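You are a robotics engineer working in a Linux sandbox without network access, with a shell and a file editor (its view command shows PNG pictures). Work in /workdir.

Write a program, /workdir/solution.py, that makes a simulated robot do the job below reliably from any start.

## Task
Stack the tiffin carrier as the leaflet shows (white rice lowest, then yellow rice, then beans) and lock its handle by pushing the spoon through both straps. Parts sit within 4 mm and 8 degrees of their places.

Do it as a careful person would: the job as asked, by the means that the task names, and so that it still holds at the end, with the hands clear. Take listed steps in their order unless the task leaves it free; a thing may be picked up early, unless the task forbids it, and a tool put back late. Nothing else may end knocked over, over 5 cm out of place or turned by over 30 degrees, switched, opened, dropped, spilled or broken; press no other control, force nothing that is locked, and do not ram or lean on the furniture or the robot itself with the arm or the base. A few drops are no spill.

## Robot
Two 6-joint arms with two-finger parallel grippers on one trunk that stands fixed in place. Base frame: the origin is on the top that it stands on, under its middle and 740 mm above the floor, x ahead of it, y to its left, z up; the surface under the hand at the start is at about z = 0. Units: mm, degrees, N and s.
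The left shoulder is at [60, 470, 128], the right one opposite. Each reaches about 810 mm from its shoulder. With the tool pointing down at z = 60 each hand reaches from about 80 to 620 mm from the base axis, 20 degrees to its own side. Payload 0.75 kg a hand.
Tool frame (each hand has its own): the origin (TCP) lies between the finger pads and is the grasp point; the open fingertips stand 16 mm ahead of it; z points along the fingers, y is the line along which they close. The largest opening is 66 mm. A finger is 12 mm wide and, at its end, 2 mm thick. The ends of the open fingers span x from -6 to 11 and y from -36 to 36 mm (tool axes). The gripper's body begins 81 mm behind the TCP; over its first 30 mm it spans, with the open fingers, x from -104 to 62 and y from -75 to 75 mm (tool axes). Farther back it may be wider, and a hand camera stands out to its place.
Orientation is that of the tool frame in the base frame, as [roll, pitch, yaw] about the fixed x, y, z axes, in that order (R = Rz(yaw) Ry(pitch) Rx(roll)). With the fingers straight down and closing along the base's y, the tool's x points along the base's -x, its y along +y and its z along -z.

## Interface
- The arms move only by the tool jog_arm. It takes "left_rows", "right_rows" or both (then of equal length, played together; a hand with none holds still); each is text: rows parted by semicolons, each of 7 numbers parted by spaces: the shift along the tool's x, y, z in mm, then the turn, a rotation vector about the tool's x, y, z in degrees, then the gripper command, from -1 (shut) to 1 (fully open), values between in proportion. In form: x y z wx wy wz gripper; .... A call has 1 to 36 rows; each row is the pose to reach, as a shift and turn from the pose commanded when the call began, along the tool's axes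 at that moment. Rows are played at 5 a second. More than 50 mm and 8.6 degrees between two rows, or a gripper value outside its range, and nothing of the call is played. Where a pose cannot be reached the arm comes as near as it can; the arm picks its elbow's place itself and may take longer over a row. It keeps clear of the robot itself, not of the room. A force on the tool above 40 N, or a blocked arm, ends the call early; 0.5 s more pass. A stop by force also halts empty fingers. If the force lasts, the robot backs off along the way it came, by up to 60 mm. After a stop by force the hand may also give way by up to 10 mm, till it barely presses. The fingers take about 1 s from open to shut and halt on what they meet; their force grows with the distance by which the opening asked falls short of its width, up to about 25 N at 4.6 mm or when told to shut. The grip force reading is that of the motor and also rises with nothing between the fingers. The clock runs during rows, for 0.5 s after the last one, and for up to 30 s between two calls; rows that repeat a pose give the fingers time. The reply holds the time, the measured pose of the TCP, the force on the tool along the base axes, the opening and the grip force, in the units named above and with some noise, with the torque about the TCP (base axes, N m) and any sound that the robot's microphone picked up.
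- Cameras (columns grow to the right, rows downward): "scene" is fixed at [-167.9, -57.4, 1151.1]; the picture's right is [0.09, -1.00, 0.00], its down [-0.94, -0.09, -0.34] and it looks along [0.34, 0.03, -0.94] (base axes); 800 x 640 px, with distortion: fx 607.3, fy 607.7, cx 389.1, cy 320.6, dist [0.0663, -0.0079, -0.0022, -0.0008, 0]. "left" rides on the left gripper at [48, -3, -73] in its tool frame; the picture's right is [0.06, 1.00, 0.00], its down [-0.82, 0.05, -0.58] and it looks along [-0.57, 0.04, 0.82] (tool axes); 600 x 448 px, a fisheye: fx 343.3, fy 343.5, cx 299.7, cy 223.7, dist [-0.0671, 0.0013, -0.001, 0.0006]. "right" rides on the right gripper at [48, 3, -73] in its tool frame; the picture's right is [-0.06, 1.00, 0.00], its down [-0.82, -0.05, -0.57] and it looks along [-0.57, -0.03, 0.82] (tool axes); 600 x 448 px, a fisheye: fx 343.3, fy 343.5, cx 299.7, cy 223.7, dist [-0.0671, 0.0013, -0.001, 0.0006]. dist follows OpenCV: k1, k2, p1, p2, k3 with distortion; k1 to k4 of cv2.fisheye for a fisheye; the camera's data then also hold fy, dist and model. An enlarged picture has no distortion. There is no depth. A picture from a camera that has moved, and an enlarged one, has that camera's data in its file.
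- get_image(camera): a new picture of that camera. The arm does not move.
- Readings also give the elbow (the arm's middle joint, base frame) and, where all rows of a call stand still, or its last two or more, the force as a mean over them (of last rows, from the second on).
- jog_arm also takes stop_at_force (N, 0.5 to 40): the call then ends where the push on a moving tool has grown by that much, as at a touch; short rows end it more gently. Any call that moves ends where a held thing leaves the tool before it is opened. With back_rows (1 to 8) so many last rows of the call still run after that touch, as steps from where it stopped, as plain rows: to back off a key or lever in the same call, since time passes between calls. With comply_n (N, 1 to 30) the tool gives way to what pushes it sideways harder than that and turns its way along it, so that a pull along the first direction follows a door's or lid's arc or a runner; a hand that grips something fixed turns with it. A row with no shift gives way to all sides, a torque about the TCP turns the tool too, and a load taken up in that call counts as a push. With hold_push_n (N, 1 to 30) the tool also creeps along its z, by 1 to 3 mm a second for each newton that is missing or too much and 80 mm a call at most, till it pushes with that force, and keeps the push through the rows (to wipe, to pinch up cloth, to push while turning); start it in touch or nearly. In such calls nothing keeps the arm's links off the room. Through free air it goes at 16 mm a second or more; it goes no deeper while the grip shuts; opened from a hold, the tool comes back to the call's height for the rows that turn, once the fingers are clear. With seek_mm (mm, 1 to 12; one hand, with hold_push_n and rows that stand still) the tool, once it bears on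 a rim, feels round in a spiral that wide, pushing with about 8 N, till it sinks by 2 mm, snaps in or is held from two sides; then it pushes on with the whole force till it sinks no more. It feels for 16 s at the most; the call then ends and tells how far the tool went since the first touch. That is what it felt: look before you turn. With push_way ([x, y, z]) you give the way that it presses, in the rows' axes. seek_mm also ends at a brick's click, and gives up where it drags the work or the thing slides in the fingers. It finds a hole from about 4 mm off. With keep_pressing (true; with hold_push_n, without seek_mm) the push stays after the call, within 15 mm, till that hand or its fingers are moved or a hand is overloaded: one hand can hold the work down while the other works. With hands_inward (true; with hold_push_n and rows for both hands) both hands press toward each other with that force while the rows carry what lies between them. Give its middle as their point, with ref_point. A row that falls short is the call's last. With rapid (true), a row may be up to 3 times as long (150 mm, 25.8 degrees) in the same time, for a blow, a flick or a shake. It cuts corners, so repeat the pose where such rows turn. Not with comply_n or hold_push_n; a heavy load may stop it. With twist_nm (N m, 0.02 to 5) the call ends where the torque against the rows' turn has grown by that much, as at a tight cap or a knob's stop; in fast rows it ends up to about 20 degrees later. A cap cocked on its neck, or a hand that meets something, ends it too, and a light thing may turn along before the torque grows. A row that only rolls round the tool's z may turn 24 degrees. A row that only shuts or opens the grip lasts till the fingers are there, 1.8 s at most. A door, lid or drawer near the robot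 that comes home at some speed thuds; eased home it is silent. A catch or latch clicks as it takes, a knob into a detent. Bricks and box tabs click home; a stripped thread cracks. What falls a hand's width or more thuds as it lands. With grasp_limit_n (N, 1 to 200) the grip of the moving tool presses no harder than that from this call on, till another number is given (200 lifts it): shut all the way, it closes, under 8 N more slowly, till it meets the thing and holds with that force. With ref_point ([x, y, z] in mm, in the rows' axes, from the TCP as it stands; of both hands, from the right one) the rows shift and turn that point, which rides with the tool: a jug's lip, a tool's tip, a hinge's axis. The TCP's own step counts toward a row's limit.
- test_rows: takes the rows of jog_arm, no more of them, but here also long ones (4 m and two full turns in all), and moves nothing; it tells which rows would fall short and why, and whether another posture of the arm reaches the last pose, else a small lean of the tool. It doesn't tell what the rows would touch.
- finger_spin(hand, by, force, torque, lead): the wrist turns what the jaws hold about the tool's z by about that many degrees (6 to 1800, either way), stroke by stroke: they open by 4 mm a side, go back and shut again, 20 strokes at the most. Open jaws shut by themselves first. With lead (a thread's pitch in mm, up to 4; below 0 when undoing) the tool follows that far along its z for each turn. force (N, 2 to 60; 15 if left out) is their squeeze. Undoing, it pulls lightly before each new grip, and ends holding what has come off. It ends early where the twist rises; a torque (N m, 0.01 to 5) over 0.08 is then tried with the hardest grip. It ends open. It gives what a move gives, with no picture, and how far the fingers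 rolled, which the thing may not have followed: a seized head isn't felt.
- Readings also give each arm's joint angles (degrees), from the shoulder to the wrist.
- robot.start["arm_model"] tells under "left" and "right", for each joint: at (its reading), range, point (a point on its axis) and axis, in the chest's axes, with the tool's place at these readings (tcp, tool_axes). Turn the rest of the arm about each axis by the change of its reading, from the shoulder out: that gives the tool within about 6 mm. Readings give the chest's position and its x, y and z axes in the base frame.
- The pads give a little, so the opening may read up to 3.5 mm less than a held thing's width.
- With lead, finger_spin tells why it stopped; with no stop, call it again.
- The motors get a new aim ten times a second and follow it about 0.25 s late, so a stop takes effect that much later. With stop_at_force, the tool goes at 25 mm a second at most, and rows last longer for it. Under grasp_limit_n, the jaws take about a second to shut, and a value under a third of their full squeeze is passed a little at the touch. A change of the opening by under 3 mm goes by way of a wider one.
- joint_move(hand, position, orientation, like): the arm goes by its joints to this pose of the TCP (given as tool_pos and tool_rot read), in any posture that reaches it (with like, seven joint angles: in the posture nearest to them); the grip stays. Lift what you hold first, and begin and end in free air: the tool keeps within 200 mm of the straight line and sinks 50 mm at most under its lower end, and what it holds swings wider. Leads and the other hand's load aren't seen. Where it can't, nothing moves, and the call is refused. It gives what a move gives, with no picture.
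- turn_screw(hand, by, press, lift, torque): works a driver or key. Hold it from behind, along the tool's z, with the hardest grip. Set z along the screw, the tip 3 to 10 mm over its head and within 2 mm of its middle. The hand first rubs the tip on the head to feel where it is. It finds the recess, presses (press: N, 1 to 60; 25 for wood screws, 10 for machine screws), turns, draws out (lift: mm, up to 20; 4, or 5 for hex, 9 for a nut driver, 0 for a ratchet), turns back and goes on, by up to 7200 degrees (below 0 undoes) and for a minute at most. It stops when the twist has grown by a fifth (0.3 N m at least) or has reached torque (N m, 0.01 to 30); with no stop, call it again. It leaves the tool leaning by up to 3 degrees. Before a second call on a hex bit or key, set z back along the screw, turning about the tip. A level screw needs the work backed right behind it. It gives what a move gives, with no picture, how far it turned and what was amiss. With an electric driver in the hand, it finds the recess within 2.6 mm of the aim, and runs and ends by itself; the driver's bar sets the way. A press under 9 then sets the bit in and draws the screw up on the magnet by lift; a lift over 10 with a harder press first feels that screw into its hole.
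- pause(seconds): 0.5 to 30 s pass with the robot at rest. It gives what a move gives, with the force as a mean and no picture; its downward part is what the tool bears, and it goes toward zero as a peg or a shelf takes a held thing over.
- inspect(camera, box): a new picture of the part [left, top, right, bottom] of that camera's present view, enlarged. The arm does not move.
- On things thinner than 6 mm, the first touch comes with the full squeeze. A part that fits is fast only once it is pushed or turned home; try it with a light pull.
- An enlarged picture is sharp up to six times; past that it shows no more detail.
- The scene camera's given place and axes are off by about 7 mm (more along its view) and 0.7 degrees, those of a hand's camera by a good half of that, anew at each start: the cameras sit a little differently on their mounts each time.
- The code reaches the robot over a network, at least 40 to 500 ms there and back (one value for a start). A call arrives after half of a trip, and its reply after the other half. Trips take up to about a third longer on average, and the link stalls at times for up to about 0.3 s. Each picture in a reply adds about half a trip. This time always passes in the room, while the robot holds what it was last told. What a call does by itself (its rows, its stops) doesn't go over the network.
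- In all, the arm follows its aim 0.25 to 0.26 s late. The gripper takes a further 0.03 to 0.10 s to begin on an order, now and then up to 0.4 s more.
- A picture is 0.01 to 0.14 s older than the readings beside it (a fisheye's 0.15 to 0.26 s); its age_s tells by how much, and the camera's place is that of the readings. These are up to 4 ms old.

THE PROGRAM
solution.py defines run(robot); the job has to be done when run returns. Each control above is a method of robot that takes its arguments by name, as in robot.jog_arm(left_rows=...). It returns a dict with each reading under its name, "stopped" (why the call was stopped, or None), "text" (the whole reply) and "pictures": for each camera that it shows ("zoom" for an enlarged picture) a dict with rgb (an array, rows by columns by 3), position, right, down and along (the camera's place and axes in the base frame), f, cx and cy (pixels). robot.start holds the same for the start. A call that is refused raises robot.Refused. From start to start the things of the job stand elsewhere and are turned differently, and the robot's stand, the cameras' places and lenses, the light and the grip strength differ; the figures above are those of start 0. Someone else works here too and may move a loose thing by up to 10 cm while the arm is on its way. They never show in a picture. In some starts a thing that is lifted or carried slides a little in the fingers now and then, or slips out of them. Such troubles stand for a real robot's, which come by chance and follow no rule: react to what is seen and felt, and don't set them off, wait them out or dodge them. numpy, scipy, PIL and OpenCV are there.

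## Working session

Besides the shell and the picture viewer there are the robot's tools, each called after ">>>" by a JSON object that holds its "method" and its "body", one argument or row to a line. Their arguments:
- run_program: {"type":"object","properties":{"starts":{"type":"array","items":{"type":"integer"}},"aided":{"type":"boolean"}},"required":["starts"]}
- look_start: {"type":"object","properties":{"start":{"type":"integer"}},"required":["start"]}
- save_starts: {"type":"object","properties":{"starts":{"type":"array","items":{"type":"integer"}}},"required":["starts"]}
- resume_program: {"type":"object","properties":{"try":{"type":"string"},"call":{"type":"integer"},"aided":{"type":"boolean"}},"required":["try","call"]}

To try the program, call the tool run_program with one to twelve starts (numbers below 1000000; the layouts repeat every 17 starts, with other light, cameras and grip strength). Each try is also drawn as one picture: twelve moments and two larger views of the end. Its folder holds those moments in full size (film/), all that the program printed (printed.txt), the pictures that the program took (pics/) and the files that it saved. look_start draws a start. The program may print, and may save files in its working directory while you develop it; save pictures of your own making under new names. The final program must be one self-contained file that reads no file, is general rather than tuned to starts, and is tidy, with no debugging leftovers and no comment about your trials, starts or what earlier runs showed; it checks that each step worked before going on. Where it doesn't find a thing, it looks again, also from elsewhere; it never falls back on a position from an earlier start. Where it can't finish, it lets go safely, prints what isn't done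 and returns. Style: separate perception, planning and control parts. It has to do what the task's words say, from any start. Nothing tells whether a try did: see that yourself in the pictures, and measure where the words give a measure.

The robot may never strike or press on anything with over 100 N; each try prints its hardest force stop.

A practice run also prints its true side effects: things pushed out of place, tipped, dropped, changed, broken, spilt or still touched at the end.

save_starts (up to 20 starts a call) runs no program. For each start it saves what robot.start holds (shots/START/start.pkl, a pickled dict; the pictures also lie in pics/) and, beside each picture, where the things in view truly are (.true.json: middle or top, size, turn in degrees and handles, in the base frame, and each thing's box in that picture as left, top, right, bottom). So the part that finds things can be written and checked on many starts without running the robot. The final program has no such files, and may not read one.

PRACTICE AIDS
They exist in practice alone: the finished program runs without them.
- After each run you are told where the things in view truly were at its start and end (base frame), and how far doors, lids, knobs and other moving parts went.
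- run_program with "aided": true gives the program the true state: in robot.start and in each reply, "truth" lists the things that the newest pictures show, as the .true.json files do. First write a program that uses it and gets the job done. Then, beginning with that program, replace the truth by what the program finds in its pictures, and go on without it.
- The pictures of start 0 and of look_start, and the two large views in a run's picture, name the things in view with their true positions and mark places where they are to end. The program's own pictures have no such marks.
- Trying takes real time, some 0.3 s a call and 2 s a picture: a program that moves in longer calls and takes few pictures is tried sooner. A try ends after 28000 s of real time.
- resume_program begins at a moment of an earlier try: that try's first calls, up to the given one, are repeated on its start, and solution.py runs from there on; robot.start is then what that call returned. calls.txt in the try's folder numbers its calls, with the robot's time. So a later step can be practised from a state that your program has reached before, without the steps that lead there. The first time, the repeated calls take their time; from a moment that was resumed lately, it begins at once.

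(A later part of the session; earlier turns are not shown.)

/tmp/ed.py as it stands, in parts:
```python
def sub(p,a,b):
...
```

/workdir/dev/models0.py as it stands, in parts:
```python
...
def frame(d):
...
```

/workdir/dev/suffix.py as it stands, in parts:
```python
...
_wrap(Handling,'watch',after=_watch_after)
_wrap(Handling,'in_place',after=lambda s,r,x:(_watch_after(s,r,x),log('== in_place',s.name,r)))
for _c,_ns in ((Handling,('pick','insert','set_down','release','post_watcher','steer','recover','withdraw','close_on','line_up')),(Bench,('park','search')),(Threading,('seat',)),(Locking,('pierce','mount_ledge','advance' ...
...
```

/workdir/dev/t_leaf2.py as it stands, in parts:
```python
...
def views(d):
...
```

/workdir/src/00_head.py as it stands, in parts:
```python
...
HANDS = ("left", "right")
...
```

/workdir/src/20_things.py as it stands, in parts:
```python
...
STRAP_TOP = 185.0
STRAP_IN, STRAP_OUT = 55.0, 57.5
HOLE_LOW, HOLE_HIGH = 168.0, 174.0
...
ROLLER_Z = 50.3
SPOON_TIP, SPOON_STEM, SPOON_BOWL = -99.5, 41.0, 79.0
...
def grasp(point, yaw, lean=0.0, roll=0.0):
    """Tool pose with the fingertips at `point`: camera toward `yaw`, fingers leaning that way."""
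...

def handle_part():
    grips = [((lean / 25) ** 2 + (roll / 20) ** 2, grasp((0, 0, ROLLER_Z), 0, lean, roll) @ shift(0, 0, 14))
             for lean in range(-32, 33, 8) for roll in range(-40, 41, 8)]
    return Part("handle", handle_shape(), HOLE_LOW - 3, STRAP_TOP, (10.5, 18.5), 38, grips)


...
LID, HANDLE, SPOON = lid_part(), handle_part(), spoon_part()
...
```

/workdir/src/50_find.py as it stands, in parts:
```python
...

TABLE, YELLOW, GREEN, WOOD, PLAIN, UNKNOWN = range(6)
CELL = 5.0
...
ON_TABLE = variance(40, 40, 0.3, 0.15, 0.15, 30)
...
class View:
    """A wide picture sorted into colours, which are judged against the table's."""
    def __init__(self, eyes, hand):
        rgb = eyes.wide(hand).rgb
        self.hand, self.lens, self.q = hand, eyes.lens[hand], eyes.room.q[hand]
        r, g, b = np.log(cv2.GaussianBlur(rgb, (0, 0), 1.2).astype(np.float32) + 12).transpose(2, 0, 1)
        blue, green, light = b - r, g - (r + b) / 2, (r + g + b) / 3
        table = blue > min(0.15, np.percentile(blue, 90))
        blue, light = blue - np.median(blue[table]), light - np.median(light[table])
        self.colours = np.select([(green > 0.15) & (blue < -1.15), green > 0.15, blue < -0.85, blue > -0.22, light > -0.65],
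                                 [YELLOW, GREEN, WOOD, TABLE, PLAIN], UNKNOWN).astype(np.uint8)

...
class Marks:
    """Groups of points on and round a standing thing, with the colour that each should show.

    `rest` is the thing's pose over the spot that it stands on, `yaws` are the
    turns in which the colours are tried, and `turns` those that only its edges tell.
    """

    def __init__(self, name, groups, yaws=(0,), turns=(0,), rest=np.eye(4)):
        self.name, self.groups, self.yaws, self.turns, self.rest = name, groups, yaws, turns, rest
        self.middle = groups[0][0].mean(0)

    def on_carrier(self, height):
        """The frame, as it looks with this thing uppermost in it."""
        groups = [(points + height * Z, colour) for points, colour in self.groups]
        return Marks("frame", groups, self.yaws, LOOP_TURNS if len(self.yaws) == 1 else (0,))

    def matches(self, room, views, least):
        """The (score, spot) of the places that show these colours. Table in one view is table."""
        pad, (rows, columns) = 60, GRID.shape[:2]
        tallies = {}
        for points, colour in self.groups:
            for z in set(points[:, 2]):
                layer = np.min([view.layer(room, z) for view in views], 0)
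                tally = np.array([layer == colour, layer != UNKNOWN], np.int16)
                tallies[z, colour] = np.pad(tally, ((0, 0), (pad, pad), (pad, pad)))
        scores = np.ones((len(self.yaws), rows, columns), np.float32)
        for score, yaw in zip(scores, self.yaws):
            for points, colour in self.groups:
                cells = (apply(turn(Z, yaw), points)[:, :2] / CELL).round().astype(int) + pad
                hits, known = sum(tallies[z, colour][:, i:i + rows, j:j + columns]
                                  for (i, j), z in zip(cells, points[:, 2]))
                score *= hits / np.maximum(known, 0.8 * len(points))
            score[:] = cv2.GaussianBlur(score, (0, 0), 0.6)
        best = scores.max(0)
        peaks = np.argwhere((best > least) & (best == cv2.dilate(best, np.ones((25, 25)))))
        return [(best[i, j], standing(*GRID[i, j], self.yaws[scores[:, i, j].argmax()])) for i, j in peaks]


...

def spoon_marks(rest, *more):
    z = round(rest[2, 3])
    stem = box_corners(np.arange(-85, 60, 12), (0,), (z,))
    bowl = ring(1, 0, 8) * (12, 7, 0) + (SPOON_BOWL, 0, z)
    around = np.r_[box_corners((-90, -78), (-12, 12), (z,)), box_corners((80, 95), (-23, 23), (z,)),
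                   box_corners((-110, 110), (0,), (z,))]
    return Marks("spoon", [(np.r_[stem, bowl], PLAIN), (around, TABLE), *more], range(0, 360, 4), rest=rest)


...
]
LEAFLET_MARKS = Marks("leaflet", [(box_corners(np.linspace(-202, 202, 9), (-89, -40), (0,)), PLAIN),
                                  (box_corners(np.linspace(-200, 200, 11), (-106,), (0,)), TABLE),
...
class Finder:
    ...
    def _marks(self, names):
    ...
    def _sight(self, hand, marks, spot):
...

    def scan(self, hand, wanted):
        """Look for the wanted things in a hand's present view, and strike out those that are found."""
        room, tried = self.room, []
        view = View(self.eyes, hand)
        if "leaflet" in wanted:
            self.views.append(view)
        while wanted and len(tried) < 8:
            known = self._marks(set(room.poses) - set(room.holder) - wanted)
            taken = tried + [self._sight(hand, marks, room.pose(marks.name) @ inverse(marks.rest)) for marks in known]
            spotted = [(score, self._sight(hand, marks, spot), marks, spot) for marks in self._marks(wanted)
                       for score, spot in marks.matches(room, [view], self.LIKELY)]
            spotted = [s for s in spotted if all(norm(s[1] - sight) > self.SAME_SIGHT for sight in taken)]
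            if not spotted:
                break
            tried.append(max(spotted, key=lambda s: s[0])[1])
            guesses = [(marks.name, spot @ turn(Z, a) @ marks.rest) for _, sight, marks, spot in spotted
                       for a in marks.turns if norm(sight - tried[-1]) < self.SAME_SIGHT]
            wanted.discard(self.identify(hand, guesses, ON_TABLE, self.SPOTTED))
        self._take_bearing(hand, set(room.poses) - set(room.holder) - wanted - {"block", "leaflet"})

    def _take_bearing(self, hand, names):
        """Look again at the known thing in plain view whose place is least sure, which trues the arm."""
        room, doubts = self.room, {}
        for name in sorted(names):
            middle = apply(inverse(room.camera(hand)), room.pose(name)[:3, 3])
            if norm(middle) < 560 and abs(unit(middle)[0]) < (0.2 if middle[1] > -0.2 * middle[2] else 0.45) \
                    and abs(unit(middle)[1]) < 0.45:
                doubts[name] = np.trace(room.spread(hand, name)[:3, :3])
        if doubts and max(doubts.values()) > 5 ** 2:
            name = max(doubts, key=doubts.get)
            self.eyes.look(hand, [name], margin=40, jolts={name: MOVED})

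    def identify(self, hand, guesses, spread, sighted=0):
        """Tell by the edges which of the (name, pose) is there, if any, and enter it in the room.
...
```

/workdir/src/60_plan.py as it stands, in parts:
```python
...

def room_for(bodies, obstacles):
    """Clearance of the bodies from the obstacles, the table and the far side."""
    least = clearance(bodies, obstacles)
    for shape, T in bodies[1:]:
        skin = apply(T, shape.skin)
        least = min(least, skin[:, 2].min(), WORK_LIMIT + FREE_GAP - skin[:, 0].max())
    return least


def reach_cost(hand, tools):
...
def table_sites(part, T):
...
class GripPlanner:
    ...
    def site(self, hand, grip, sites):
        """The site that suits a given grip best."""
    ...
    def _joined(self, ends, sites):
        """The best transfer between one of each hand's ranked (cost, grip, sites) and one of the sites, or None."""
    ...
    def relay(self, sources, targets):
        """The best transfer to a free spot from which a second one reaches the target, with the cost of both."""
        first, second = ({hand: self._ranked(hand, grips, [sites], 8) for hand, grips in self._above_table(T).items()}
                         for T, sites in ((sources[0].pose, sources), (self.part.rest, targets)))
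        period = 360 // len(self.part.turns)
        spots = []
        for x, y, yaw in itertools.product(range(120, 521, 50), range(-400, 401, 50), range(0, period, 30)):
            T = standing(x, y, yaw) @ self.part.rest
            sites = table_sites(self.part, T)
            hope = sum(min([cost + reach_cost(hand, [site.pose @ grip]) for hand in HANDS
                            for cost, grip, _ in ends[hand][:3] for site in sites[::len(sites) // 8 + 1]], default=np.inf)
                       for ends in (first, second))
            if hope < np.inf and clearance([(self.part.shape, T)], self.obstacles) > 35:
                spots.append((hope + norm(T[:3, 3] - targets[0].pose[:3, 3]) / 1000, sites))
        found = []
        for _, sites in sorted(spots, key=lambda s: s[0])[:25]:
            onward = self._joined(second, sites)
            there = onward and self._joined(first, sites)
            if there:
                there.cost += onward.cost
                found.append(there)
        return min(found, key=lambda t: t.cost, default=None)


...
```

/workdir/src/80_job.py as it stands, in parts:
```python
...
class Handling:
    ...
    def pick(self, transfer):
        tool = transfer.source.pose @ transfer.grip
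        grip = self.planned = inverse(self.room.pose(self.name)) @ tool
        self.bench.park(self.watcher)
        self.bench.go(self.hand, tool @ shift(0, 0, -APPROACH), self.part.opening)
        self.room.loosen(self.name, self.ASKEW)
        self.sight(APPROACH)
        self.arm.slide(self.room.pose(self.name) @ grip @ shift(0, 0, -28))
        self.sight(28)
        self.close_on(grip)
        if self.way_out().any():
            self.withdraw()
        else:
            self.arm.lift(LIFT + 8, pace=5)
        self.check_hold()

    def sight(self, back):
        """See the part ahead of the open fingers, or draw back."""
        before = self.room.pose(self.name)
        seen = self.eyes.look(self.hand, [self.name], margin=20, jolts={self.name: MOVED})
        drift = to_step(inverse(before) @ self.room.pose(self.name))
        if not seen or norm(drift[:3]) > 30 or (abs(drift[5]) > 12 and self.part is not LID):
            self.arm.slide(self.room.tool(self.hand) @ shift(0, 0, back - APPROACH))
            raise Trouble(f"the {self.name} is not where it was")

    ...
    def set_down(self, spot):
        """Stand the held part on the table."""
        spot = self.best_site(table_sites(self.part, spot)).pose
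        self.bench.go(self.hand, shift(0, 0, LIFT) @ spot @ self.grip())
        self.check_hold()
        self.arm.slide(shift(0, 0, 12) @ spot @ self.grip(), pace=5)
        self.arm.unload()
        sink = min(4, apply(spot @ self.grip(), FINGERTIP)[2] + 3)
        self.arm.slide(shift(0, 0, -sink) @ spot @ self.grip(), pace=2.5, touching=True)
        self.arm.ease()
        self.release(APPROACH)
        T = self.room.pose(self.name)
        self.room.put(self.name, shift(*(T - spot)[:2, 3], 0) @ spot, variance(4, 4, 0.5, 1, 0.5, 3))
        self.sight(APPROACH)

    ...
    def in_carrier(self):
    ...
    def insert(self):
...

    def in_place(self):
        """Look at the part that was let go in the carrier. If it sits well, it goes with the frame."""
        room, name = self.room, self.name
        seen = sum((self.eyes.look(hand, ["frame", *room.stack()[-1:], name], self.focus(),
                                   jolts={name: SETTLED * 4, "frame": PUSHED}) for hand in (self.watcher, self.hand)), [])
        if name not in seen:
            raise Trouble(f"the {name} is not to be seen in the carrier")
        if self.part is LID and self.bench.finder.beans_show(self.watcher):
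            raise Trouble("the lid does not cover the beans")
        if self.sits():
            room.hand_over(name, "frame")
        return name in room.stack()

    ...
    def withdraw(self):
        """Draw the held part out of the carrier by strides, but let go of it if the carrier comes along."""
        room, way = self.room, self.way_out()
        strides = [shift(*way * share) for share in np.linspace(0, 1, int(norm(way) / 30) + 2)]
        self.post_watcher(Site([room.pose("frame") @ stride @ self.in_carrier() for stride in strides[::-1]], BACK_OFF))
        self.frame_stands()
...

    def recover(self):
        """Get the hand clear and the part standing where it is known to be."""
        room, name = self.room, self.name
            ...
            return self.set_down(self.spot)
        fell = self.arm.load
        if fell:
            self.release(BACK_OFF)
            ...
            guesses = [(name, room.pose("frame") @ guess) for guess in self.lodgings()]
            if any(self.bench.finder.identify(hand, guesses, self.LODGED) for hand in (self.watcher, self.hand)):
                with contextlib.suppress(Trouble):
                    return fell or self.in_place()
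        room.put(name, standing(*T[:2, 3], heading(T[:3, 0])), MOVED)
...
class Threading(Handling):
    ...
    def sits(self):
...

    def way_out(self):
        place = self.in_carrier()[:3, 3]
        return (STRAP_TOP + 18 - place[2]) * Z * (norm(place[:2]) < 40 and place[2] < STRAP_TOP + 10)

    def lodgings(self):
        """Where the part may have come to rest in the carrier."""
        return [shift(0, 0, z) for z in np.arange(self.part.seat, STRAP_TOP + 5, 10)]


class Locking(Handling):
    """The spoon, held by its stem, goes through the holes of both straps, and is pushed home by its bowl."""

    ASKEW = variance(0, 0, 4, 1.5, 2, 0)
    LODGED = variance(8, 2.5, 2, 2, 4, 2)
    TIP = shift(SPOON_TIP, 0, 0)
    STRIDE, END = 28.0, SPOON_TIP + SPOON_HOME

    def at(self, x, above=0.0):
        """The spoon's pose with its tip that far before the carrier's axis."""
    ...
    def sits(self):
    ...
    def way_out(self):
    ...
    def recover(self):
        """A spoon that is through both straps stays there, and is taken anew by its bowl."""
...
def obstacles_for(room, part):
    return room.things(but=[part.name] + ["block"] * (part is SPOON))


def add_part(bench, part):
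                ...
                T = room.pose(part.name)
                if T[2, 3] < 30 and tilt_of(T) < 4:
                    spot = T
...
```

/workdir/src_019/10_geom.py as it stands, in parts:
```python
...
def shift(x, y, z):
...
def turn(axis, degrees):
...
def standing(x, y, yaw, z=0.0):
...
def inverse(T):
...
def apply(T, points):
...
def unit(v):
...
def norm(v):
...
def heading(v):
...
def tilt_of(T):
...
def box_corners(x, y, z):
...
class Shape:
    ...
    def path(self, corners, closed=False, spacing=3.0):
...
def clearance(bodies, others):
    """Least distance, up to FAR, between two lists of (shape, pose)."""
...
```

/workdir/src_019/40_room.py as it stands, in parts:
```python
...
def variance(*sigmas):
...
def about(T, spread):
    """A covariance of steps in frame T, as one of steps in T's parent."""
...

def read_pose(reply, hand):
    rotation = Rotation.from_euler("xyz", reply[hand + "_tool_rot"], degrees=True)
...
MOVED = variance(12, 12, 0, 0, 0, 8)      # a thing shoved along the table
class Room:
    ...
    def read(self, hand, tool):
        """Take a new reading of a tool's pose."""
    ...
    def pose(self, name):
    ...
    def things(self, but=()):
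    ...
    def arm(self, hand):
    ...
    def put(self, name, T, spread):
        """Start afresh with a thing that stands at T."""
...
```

View /tmp/m.png

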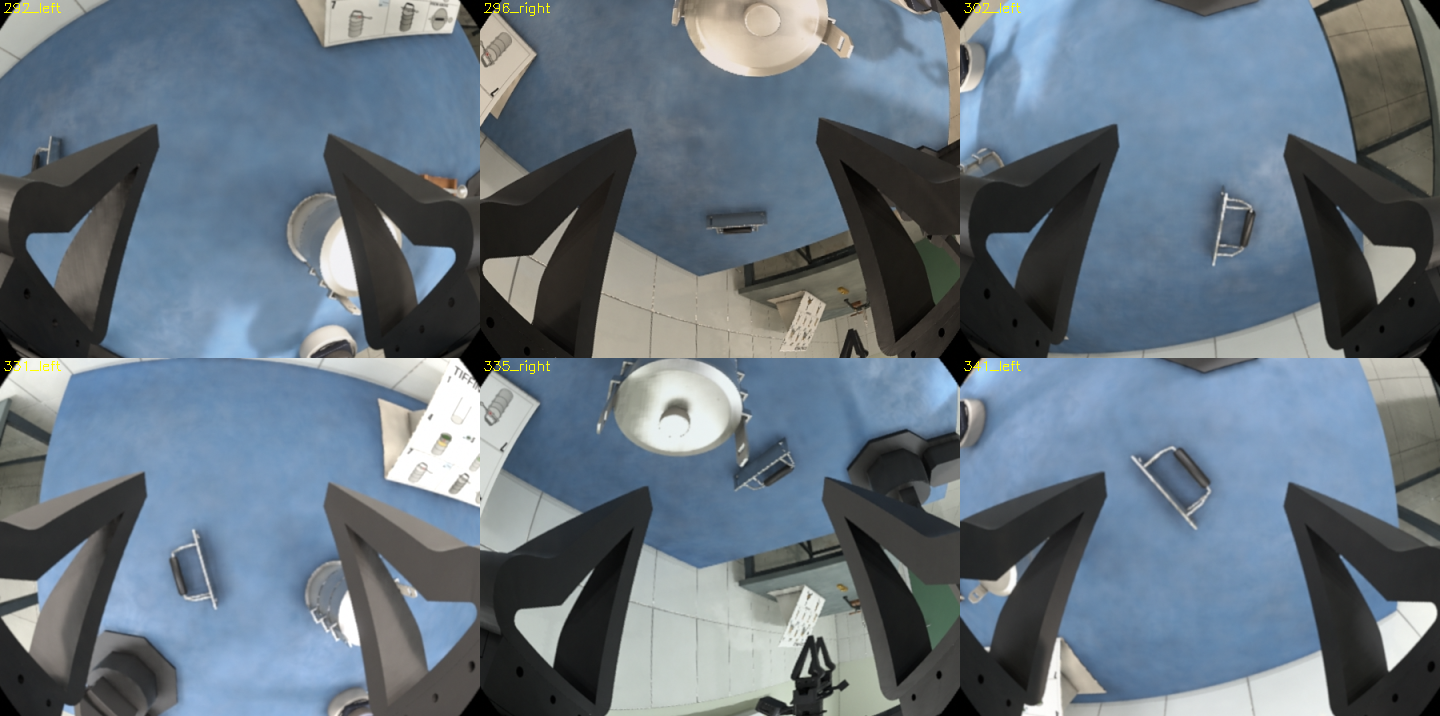

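```bash
cd /workdir && cat > /tmp/e5.py <<'E'
import sys,re; sys.path.insert(0,'/tmp')
from ed import sub
# things
sub('20_things.py','''def handle_part():
    grips = [((lean / 25) ** 2 + (roll / 20) ** 2, grasp((0, 0, ROLLER_Z), 0, lean, roll) @ shift(0, 0, 14))
             for lean in range(-32, 33, 8) for roll in range(-40, 41, 8)]
''','''def handle_tipped(angle):
    """The handle's pose when it is tipped over a long edge of its plate."""
    return turn(X, angle) @ shift(0, 17, -3 * (angle > 90))


def handle_part():
    """The grips from the side are for a handle that has toppled."""
    grips = [((lean / 25) ** 2 + (roll / 20) ** 2, grasp((0, 0, ROLLER_Z), 0, lean, roll) @ shift(0, 0, 14))
             for lean in range(-32, 33, 8) for roll in range(-40, 41, 8)]
    grips += [((lean / 25) ** 2 + ((roll - 89) / 12) ** 2, grasp((0, 0, ROLLER_Z), 0, lean, side * roll) @ shift(0, 0, 5))
              for lean in range(-30, 31, 15) for roll in (81, 89, 97) for side in (1, -1)]
''')
# finding
sub('50_find.py','TABLE, YELLOW, GREEN, WOOD, PLAIN, UNKNOWN = range(6)','TABLE, YELLOW, GREEN, WOOD, PLAIN, DARK, UNKNOWN = range(7)')
sub('50_find.py','[YELLOW, GREEN, WOOD, TABLE, PLAIN], UNKNOWN)','[YELLOW, GREEN, WOOD, TABLE, PLAIN], DARK)')
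sub('50_find.py','''    `rest` is the thing's pose over the spot that it stands on, `yaws` are the
    turns in which the colours are tried, and `turns` those that only its edges tell.
    """

    def __init__(self, name, groups, yaws=(0,), turns=(0,), rest=np.eye(4)):
        self.name, self.groups, self.yaws, self.turns, self.rest = name, groups, yaws, turns, rest
        self.middle = groups[0][0].mean(0)
''','''    `rest` is the thing's pose over the spot that it stands on, and `spread` how
    unsure that spot is. `yaws` are the turns in which the colours are tried, and
    `turns` those that only its edges tell. What is dark may be a finger that
    hides the thing, unless the thing is dark itself.
    """

    def __init__(self, name, groups, yaws=(0,), turns=(0,), rest=np.eye(4), spread=ON_TABLE):
        self.name, self.groups, self.yaws, self.turns, self.rest, self.spread = name, groups, yaws, turns, rest, spread
        self.middle = groups[0][0].mean(0)
        self.blind = UNKNOWN if groups[0][1] == DARK else DARK
''')
sub('50_find.py','[layer == colour, layer != UNKNOWN]','[np.isin(layer, colour), layer < self.blind]')
sub('50_find.py','''def spoon_marks(rest, *more):
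    z = round(rest[2, 3])
''','''def spoon_marks(rest, beside, ground=TABLE, spread=ON_TABLE):
    z = round(rest[2, 3])
''')
sub('50_find.py','''    return Marks("spoon", [(np.r_[stem, bowl], PLAIN), (around, TABLE), *more], range(0, 360, 4), rest=rest)''',
'''    groups = [(np.r_[stem, bowl], PLAIN), (around, ground), beside]
    return Marks("spoon", groups, range(0, 360, 4), rest=rest, spread=spread)''')
sub('50_find.py','''LEAFLET_MARKS =''','''FALLEN_MARKS = [
    Marks("handle", [(box_corners(np.linspace(-24, 24, 5), (-49, -46), (8,)), DARK),
                     (np.r_[box_corners((-25, 0, 25), (-66, -72, -30), (8,)),
                            box_corners((-58, 58), (-56, -48, -40), (8,))], TABLE)], range(0, 360, 8), rest=handle_tipped(101)),
    spoon_marks(shift(0, 0, 16), (box_corners(np.linspace(-60, 45, 8), (-15, 15), (16,)), (TABLE, WOOD)), (TABLE, WOOD),
                variance(40, 40, 8, 5, 8, 30)),
]
LEAFLET_MARKS =''')
s=open('/workdir/src/50_find.py').read()
a=s.index('    def scan(self, hand, wanted):'); b=s.index('    def _take_bearing')
s=s[:a]+'''    def scan(self, hand, wanted):
        """Look for the wanted things in a hand's present view, and strike out those that are found."""
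        room, view = self.room, View(self.eyes, hand)
        if "leaflet" in wanted:
            self.views.append(view)
        self._spot(view, wanted, self._marks(wanted))
        self._spot(view, wanted, [marks for marks in FALLEN_MARKS if marks.name in room.poses])
        self._take_bearing(hand, set(room.poses) - set(room.holder) - wanted - {"block", "leaflet"})

    def _spot(self, view, wanted, catalogue):
        room, hand, tried = self.room, view.hand, []
        while wanted and len(tried) < 8:
            known = self._marks(set(room.poses) - set(room.holder) - wanted)
            taken = tried + [self._sight(hand, marks, room.pose(marks.name) @ inverse(marks.rest)) for marks in known]
            spotted = [(score, self._sight(hand, marks, spot), marks, spot) for marks in catalogue if marks.name in wanted
                       for score, spot in marks.matches(room, [view], self.LIKELY)]
            spotted = [s for s in spotted if all(norm(s[1] - sight) > self.SAME_SIGHT for sight in taken)]
            if not spotted:
                break
            _, aim, best, _ = max(spotted, key=lambda s: s[0])
            tried.append(aim)
            guesses = [(marks.name, spot @ turn(Z, a) @ marks.rest) for _, sight, marks, spot in spotted
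                       for a in marks.turns if norm(sight - aim) < self.SAME_SIGHT]
            wanted.discard(self.identify(hand, guesses, level(best.rest, best.spread), level(best.rest, self.SPOTTED)))

'''+s[b:]
open('/workdir/src/50_find.py','w').write(s)
sub('40_room.py','''def read_pose(''','''def level(T, spread):
    """A covariance of steps along the base's axes, as one of steps in frame T."""
    return about(pose(T[:3, :3].T), spread)


def read_pose(''')
# planning
sub('60_plan.py','''            sites = table_sites(self.part, T)
            hope = sum(min([cost + reach_cost(hand, [site.pose @ grip]) for hand in HANDS
                            for cost, grip, _ in ends[hand][:3] for site in sites[::len(sites) // 8 + 1]], default=np.inf)
                       for ends in (first, second))
            if hope < np.inf and clearance([(self.part.shape, T)], self.obstacles) > 35:
                spots.append((hope + norm(T[:3, 3] - targets[0].pose[:3, 3]) / 1000, sites))
        found = []
        for _, sites in sorted(spots, key=lambda s: s[0])[:25]:
            onward = self._joined(second, sites)
            there = onward and self._joined(first, sites)
''','''            landings = sites = table_sites(self.part, T)
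            if toppled(sources[0].pose):
                landings = [tipped for site in sites for tipped in table_sites(self.part, site.pose @ RIGHTED)]
            hope = sum(min([cost + reach_cost(hand, [site.pose @ grip]) for hand in HANDS
                            for cost, grip, _ in ends[hand][:3] for site in near[::len(near) // 8 + 1]], default=np.inf)
                       for ends, near in ((first, landings), (second, sites)))
            if hope < np.inf and clearance([(self.part.shape, T)], self.obstacles) > 35:
                spots.append((hope + norm(T[:3, 3] - targets[0].pose[:3, 3]) / 1000, landings, sites))
        found = []
        for _, landings, sites in sorted(spots, key=lambda s: s[0])[:25]:
            onward = self._joined(second, sites)
            there = onward and self._joined(first, landings)
''')
sub('60_plan.py','''

def room_for(''','''RIGHTED = shift(0, -17, 0) @ handle_tipped(25)    # let go like this, the handle sinks onto its plate


def toppled(T):
    return tilt_of(T) > 90


def room_for(''')
# job
sub('80_job.py','jolts={self.name: MOVED})\n        drift','jolts={self.name: level(before, MOVED)})\n        drift')
sub('80_job.py','''        if self.way_out().any():
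            self.withdraw()
        else:''','''        if self.way_out():
            self.withdraw()
        else:''')
sub('80_job.py','''            if self.way_out().any():
                self.withdraw()''','''            if self.way_out():
                self.withdraw()''')
sub('80_job.py','''        T = self.room.pose(self.name)
        self.room.put(self.name, shift(*(T - spot)[:2, 3], 0) @ spot, variance(4, 4, 0.5, 1, 0.5, 3))
''','''        T = shift(*(self.room.pose(self.name) - spot)[:2, 3], 0) @ spot
        if tilt_of(T) > 10 and not toppled(T):
            T = standing(*T[:2, 3], heading(T[:3, 0]))
        self.room.put(self.name, T, level(T, variance(4, 4, 0.5, 0.7, 0.7, 3)))
''')
sub('80_job.py','''    def in_place(self):
        """Look at the part that was let go in the carrier. If it sits well, it goes with the frame."""
''','''    def in_place(self, fell=False):
        """Look at the part in the carrier. If it was set down there and sits well, it goes with the frame."""
''')
sub('80_job.py','''        if self.sits():
            room.hand_over''','''        if self.sits() and not fell:
            room.hand_over''')
sub('80_job.py','return fell or self.in_place()','return self.in_place(fell)')
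sub('80_job.py','fell = self.arm.load\n','fell = self.arm.load == name\n')
sub('80_job.py','self.LODGED) for hand in (self.watcher, self.hand)):','self.LODGED) for hand in (self.hand, self.watcher)):')
sub('80_job.py','''        room, way = self.room, self.way_out()
        strides = [shift(*way * share) for share in np.linspace(0, 1, int(norm(way) / 30) + 2)]
''','''        room, strides = self.room, [np.eye(4)]
        for leg in self.way_out():
            strides += [shift(*leg * share) @ strides[-1] for share in np.linspace(0, 1, int(norm(leg) / 30) + 2)[1:]]
''')
sub('80_job.py','''        place = self.in_carrier()[:3, 3]
        return (STRAP_TOP + 18 - place[2]) * Z * (norm(place[:2]) < 40 and place[2] < STRAP_TOP + 10)
''','''        """The straight legs by which the part comes free of the carrier, if it is in there."""
        place = self.in_carrier()[:3, 3]
        return [(STRAP_TOP + 18 - place[2]) * Z] if norm(place[:2]) < 40 and place[2] < STRAP_TOP + 10 else []
''')
s=open('/workdir/src/80_job.py').read()
a=s.index('''    def way_out(self):
        T = self.in_carrier()'''); b=s.index('''    def recover(self):
        """A spoon that is through''')
s=s[:a]+'''    def way_out(self):
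        T = self.in_carrier()
        tip, outward = apply(T, self.TIP[:3, 3]), unit(T[:3, 0] * [1, 1, 0])
        depth = STRAP_OUT + 5 - tip @ outward
        if depth < -14 or abs(np.cross(outward, tip)[2]) > 40 or tip[2] < 30:
            return []
        return [T[:3, 0] * max(depth, 0) / (T[:3, 0] @ outward), 24 * outward + 8 * Z * (tilt_of(T) > 8)]

    def lodgings(self):
        """The spoon may lie on the plate, hang in a hole, or stand on its bowl against a strap."""
        tips = [shift(x, 0, SPOON.seat) for x in range(-90, -19, 14)]
        tips += [shift(STRAP_OUT - 1, 0, HOLE_LOW + 4) @ turn(Y, angle) @ shift(-depth, 0, 0)
                 for angle in (22, 31, 40, 49) for depth in range(8, 110, 14)]
        tips += [shift(STRAP_OUT + 3, 0, 2 - 2 * SPOON_TIP * np.sin(np.radians(angle))) @ turn(Y, angle)
                 for angle in range(12, 58, 4)]
        return [turn(Z, 180 * (self.in_carrier()[0, 0] < 0)) @ tip @ inverse(self.TIP) for tip in tips]

'''+s[b:]
open('/workdir/src/80_job.py','w').write(s)
sub('80_job.py','LODGED = variance(8, 2.5, 2, 2, 4, 2)','LODGED = variance(8, 7, 3, 6, 4, 4)')
sub('80_job.py','''    return room.things(but=[part.name] + ["block"] * (part is SPOON))
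''','''    """The block is in the spoon's way only if the spoon lies beside it."""
    return room.things(but=[part.name] + ["block"] * (part is SPOON and int(room.pose(part.name)[2, 3]) > 21))
''')
sub('80_job.py','if T[2, 3] < 30 and tilt_of(T) < 4:','if T[2, 3] < 30 and (tilt_of(T) < 4 or toppled(T)):')
E
python3 /tmp/e5.py && sed -i "s/_wrap(Handling,'in_place',after=lambda s,r,x:(/_wrap(Handling,'in_place',after=lambda s,r,x,*a:(/" dev/suffix.py && ./build.sh && cat dev/truth.py && sed -n 1,14p src/60_plan.py
```

```text
2334 solution.py
from lib import *
from layouts import L
NAMES={'tiffin carrier frame':'frame','deep tiffin tier':'white rice','medium tiffin tier':'yellow rice','shallow tiffin tier':'beans','tiffin lid':'lid','carrier handle':'handle','locking spoon':'spoon','spoon block':'block','leaflet':'leaflet'}
def layout(s):
    P={}
    for n,o in L[s%17].items():
        c=o['centre']; P[NAMES[n]]=standing(c[0],c[1],o['yaw'],26 if n=='locking spoon' else 0)
    if 'block' not in P: P['block']=P['spoon']@shift(7,0,-26)
    return P
# ----------------------------------------------------------------------------
# Planning: grips, viewpoints and routes
# ----------------------------------------------------------------------------

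APPROACH = 75.0       # from where a hand looks at a part to where it grips it
BACK_OFF = 24.0       # from a part that is let go to where the fingers are clear
LIFT = 35.0
FREE_GAP = 28.0       # kept from everything on a route
CRUISE = 68.0         # kept over the table on a route, since loose things may have been moved
WORK_LIMIT = 690.0    # the table's far side
RIGHTED = shift(0, -17, 0) @ handle_tipped(25)    # let go like this, the handle sinks onto its plate


def toppled(T):
```

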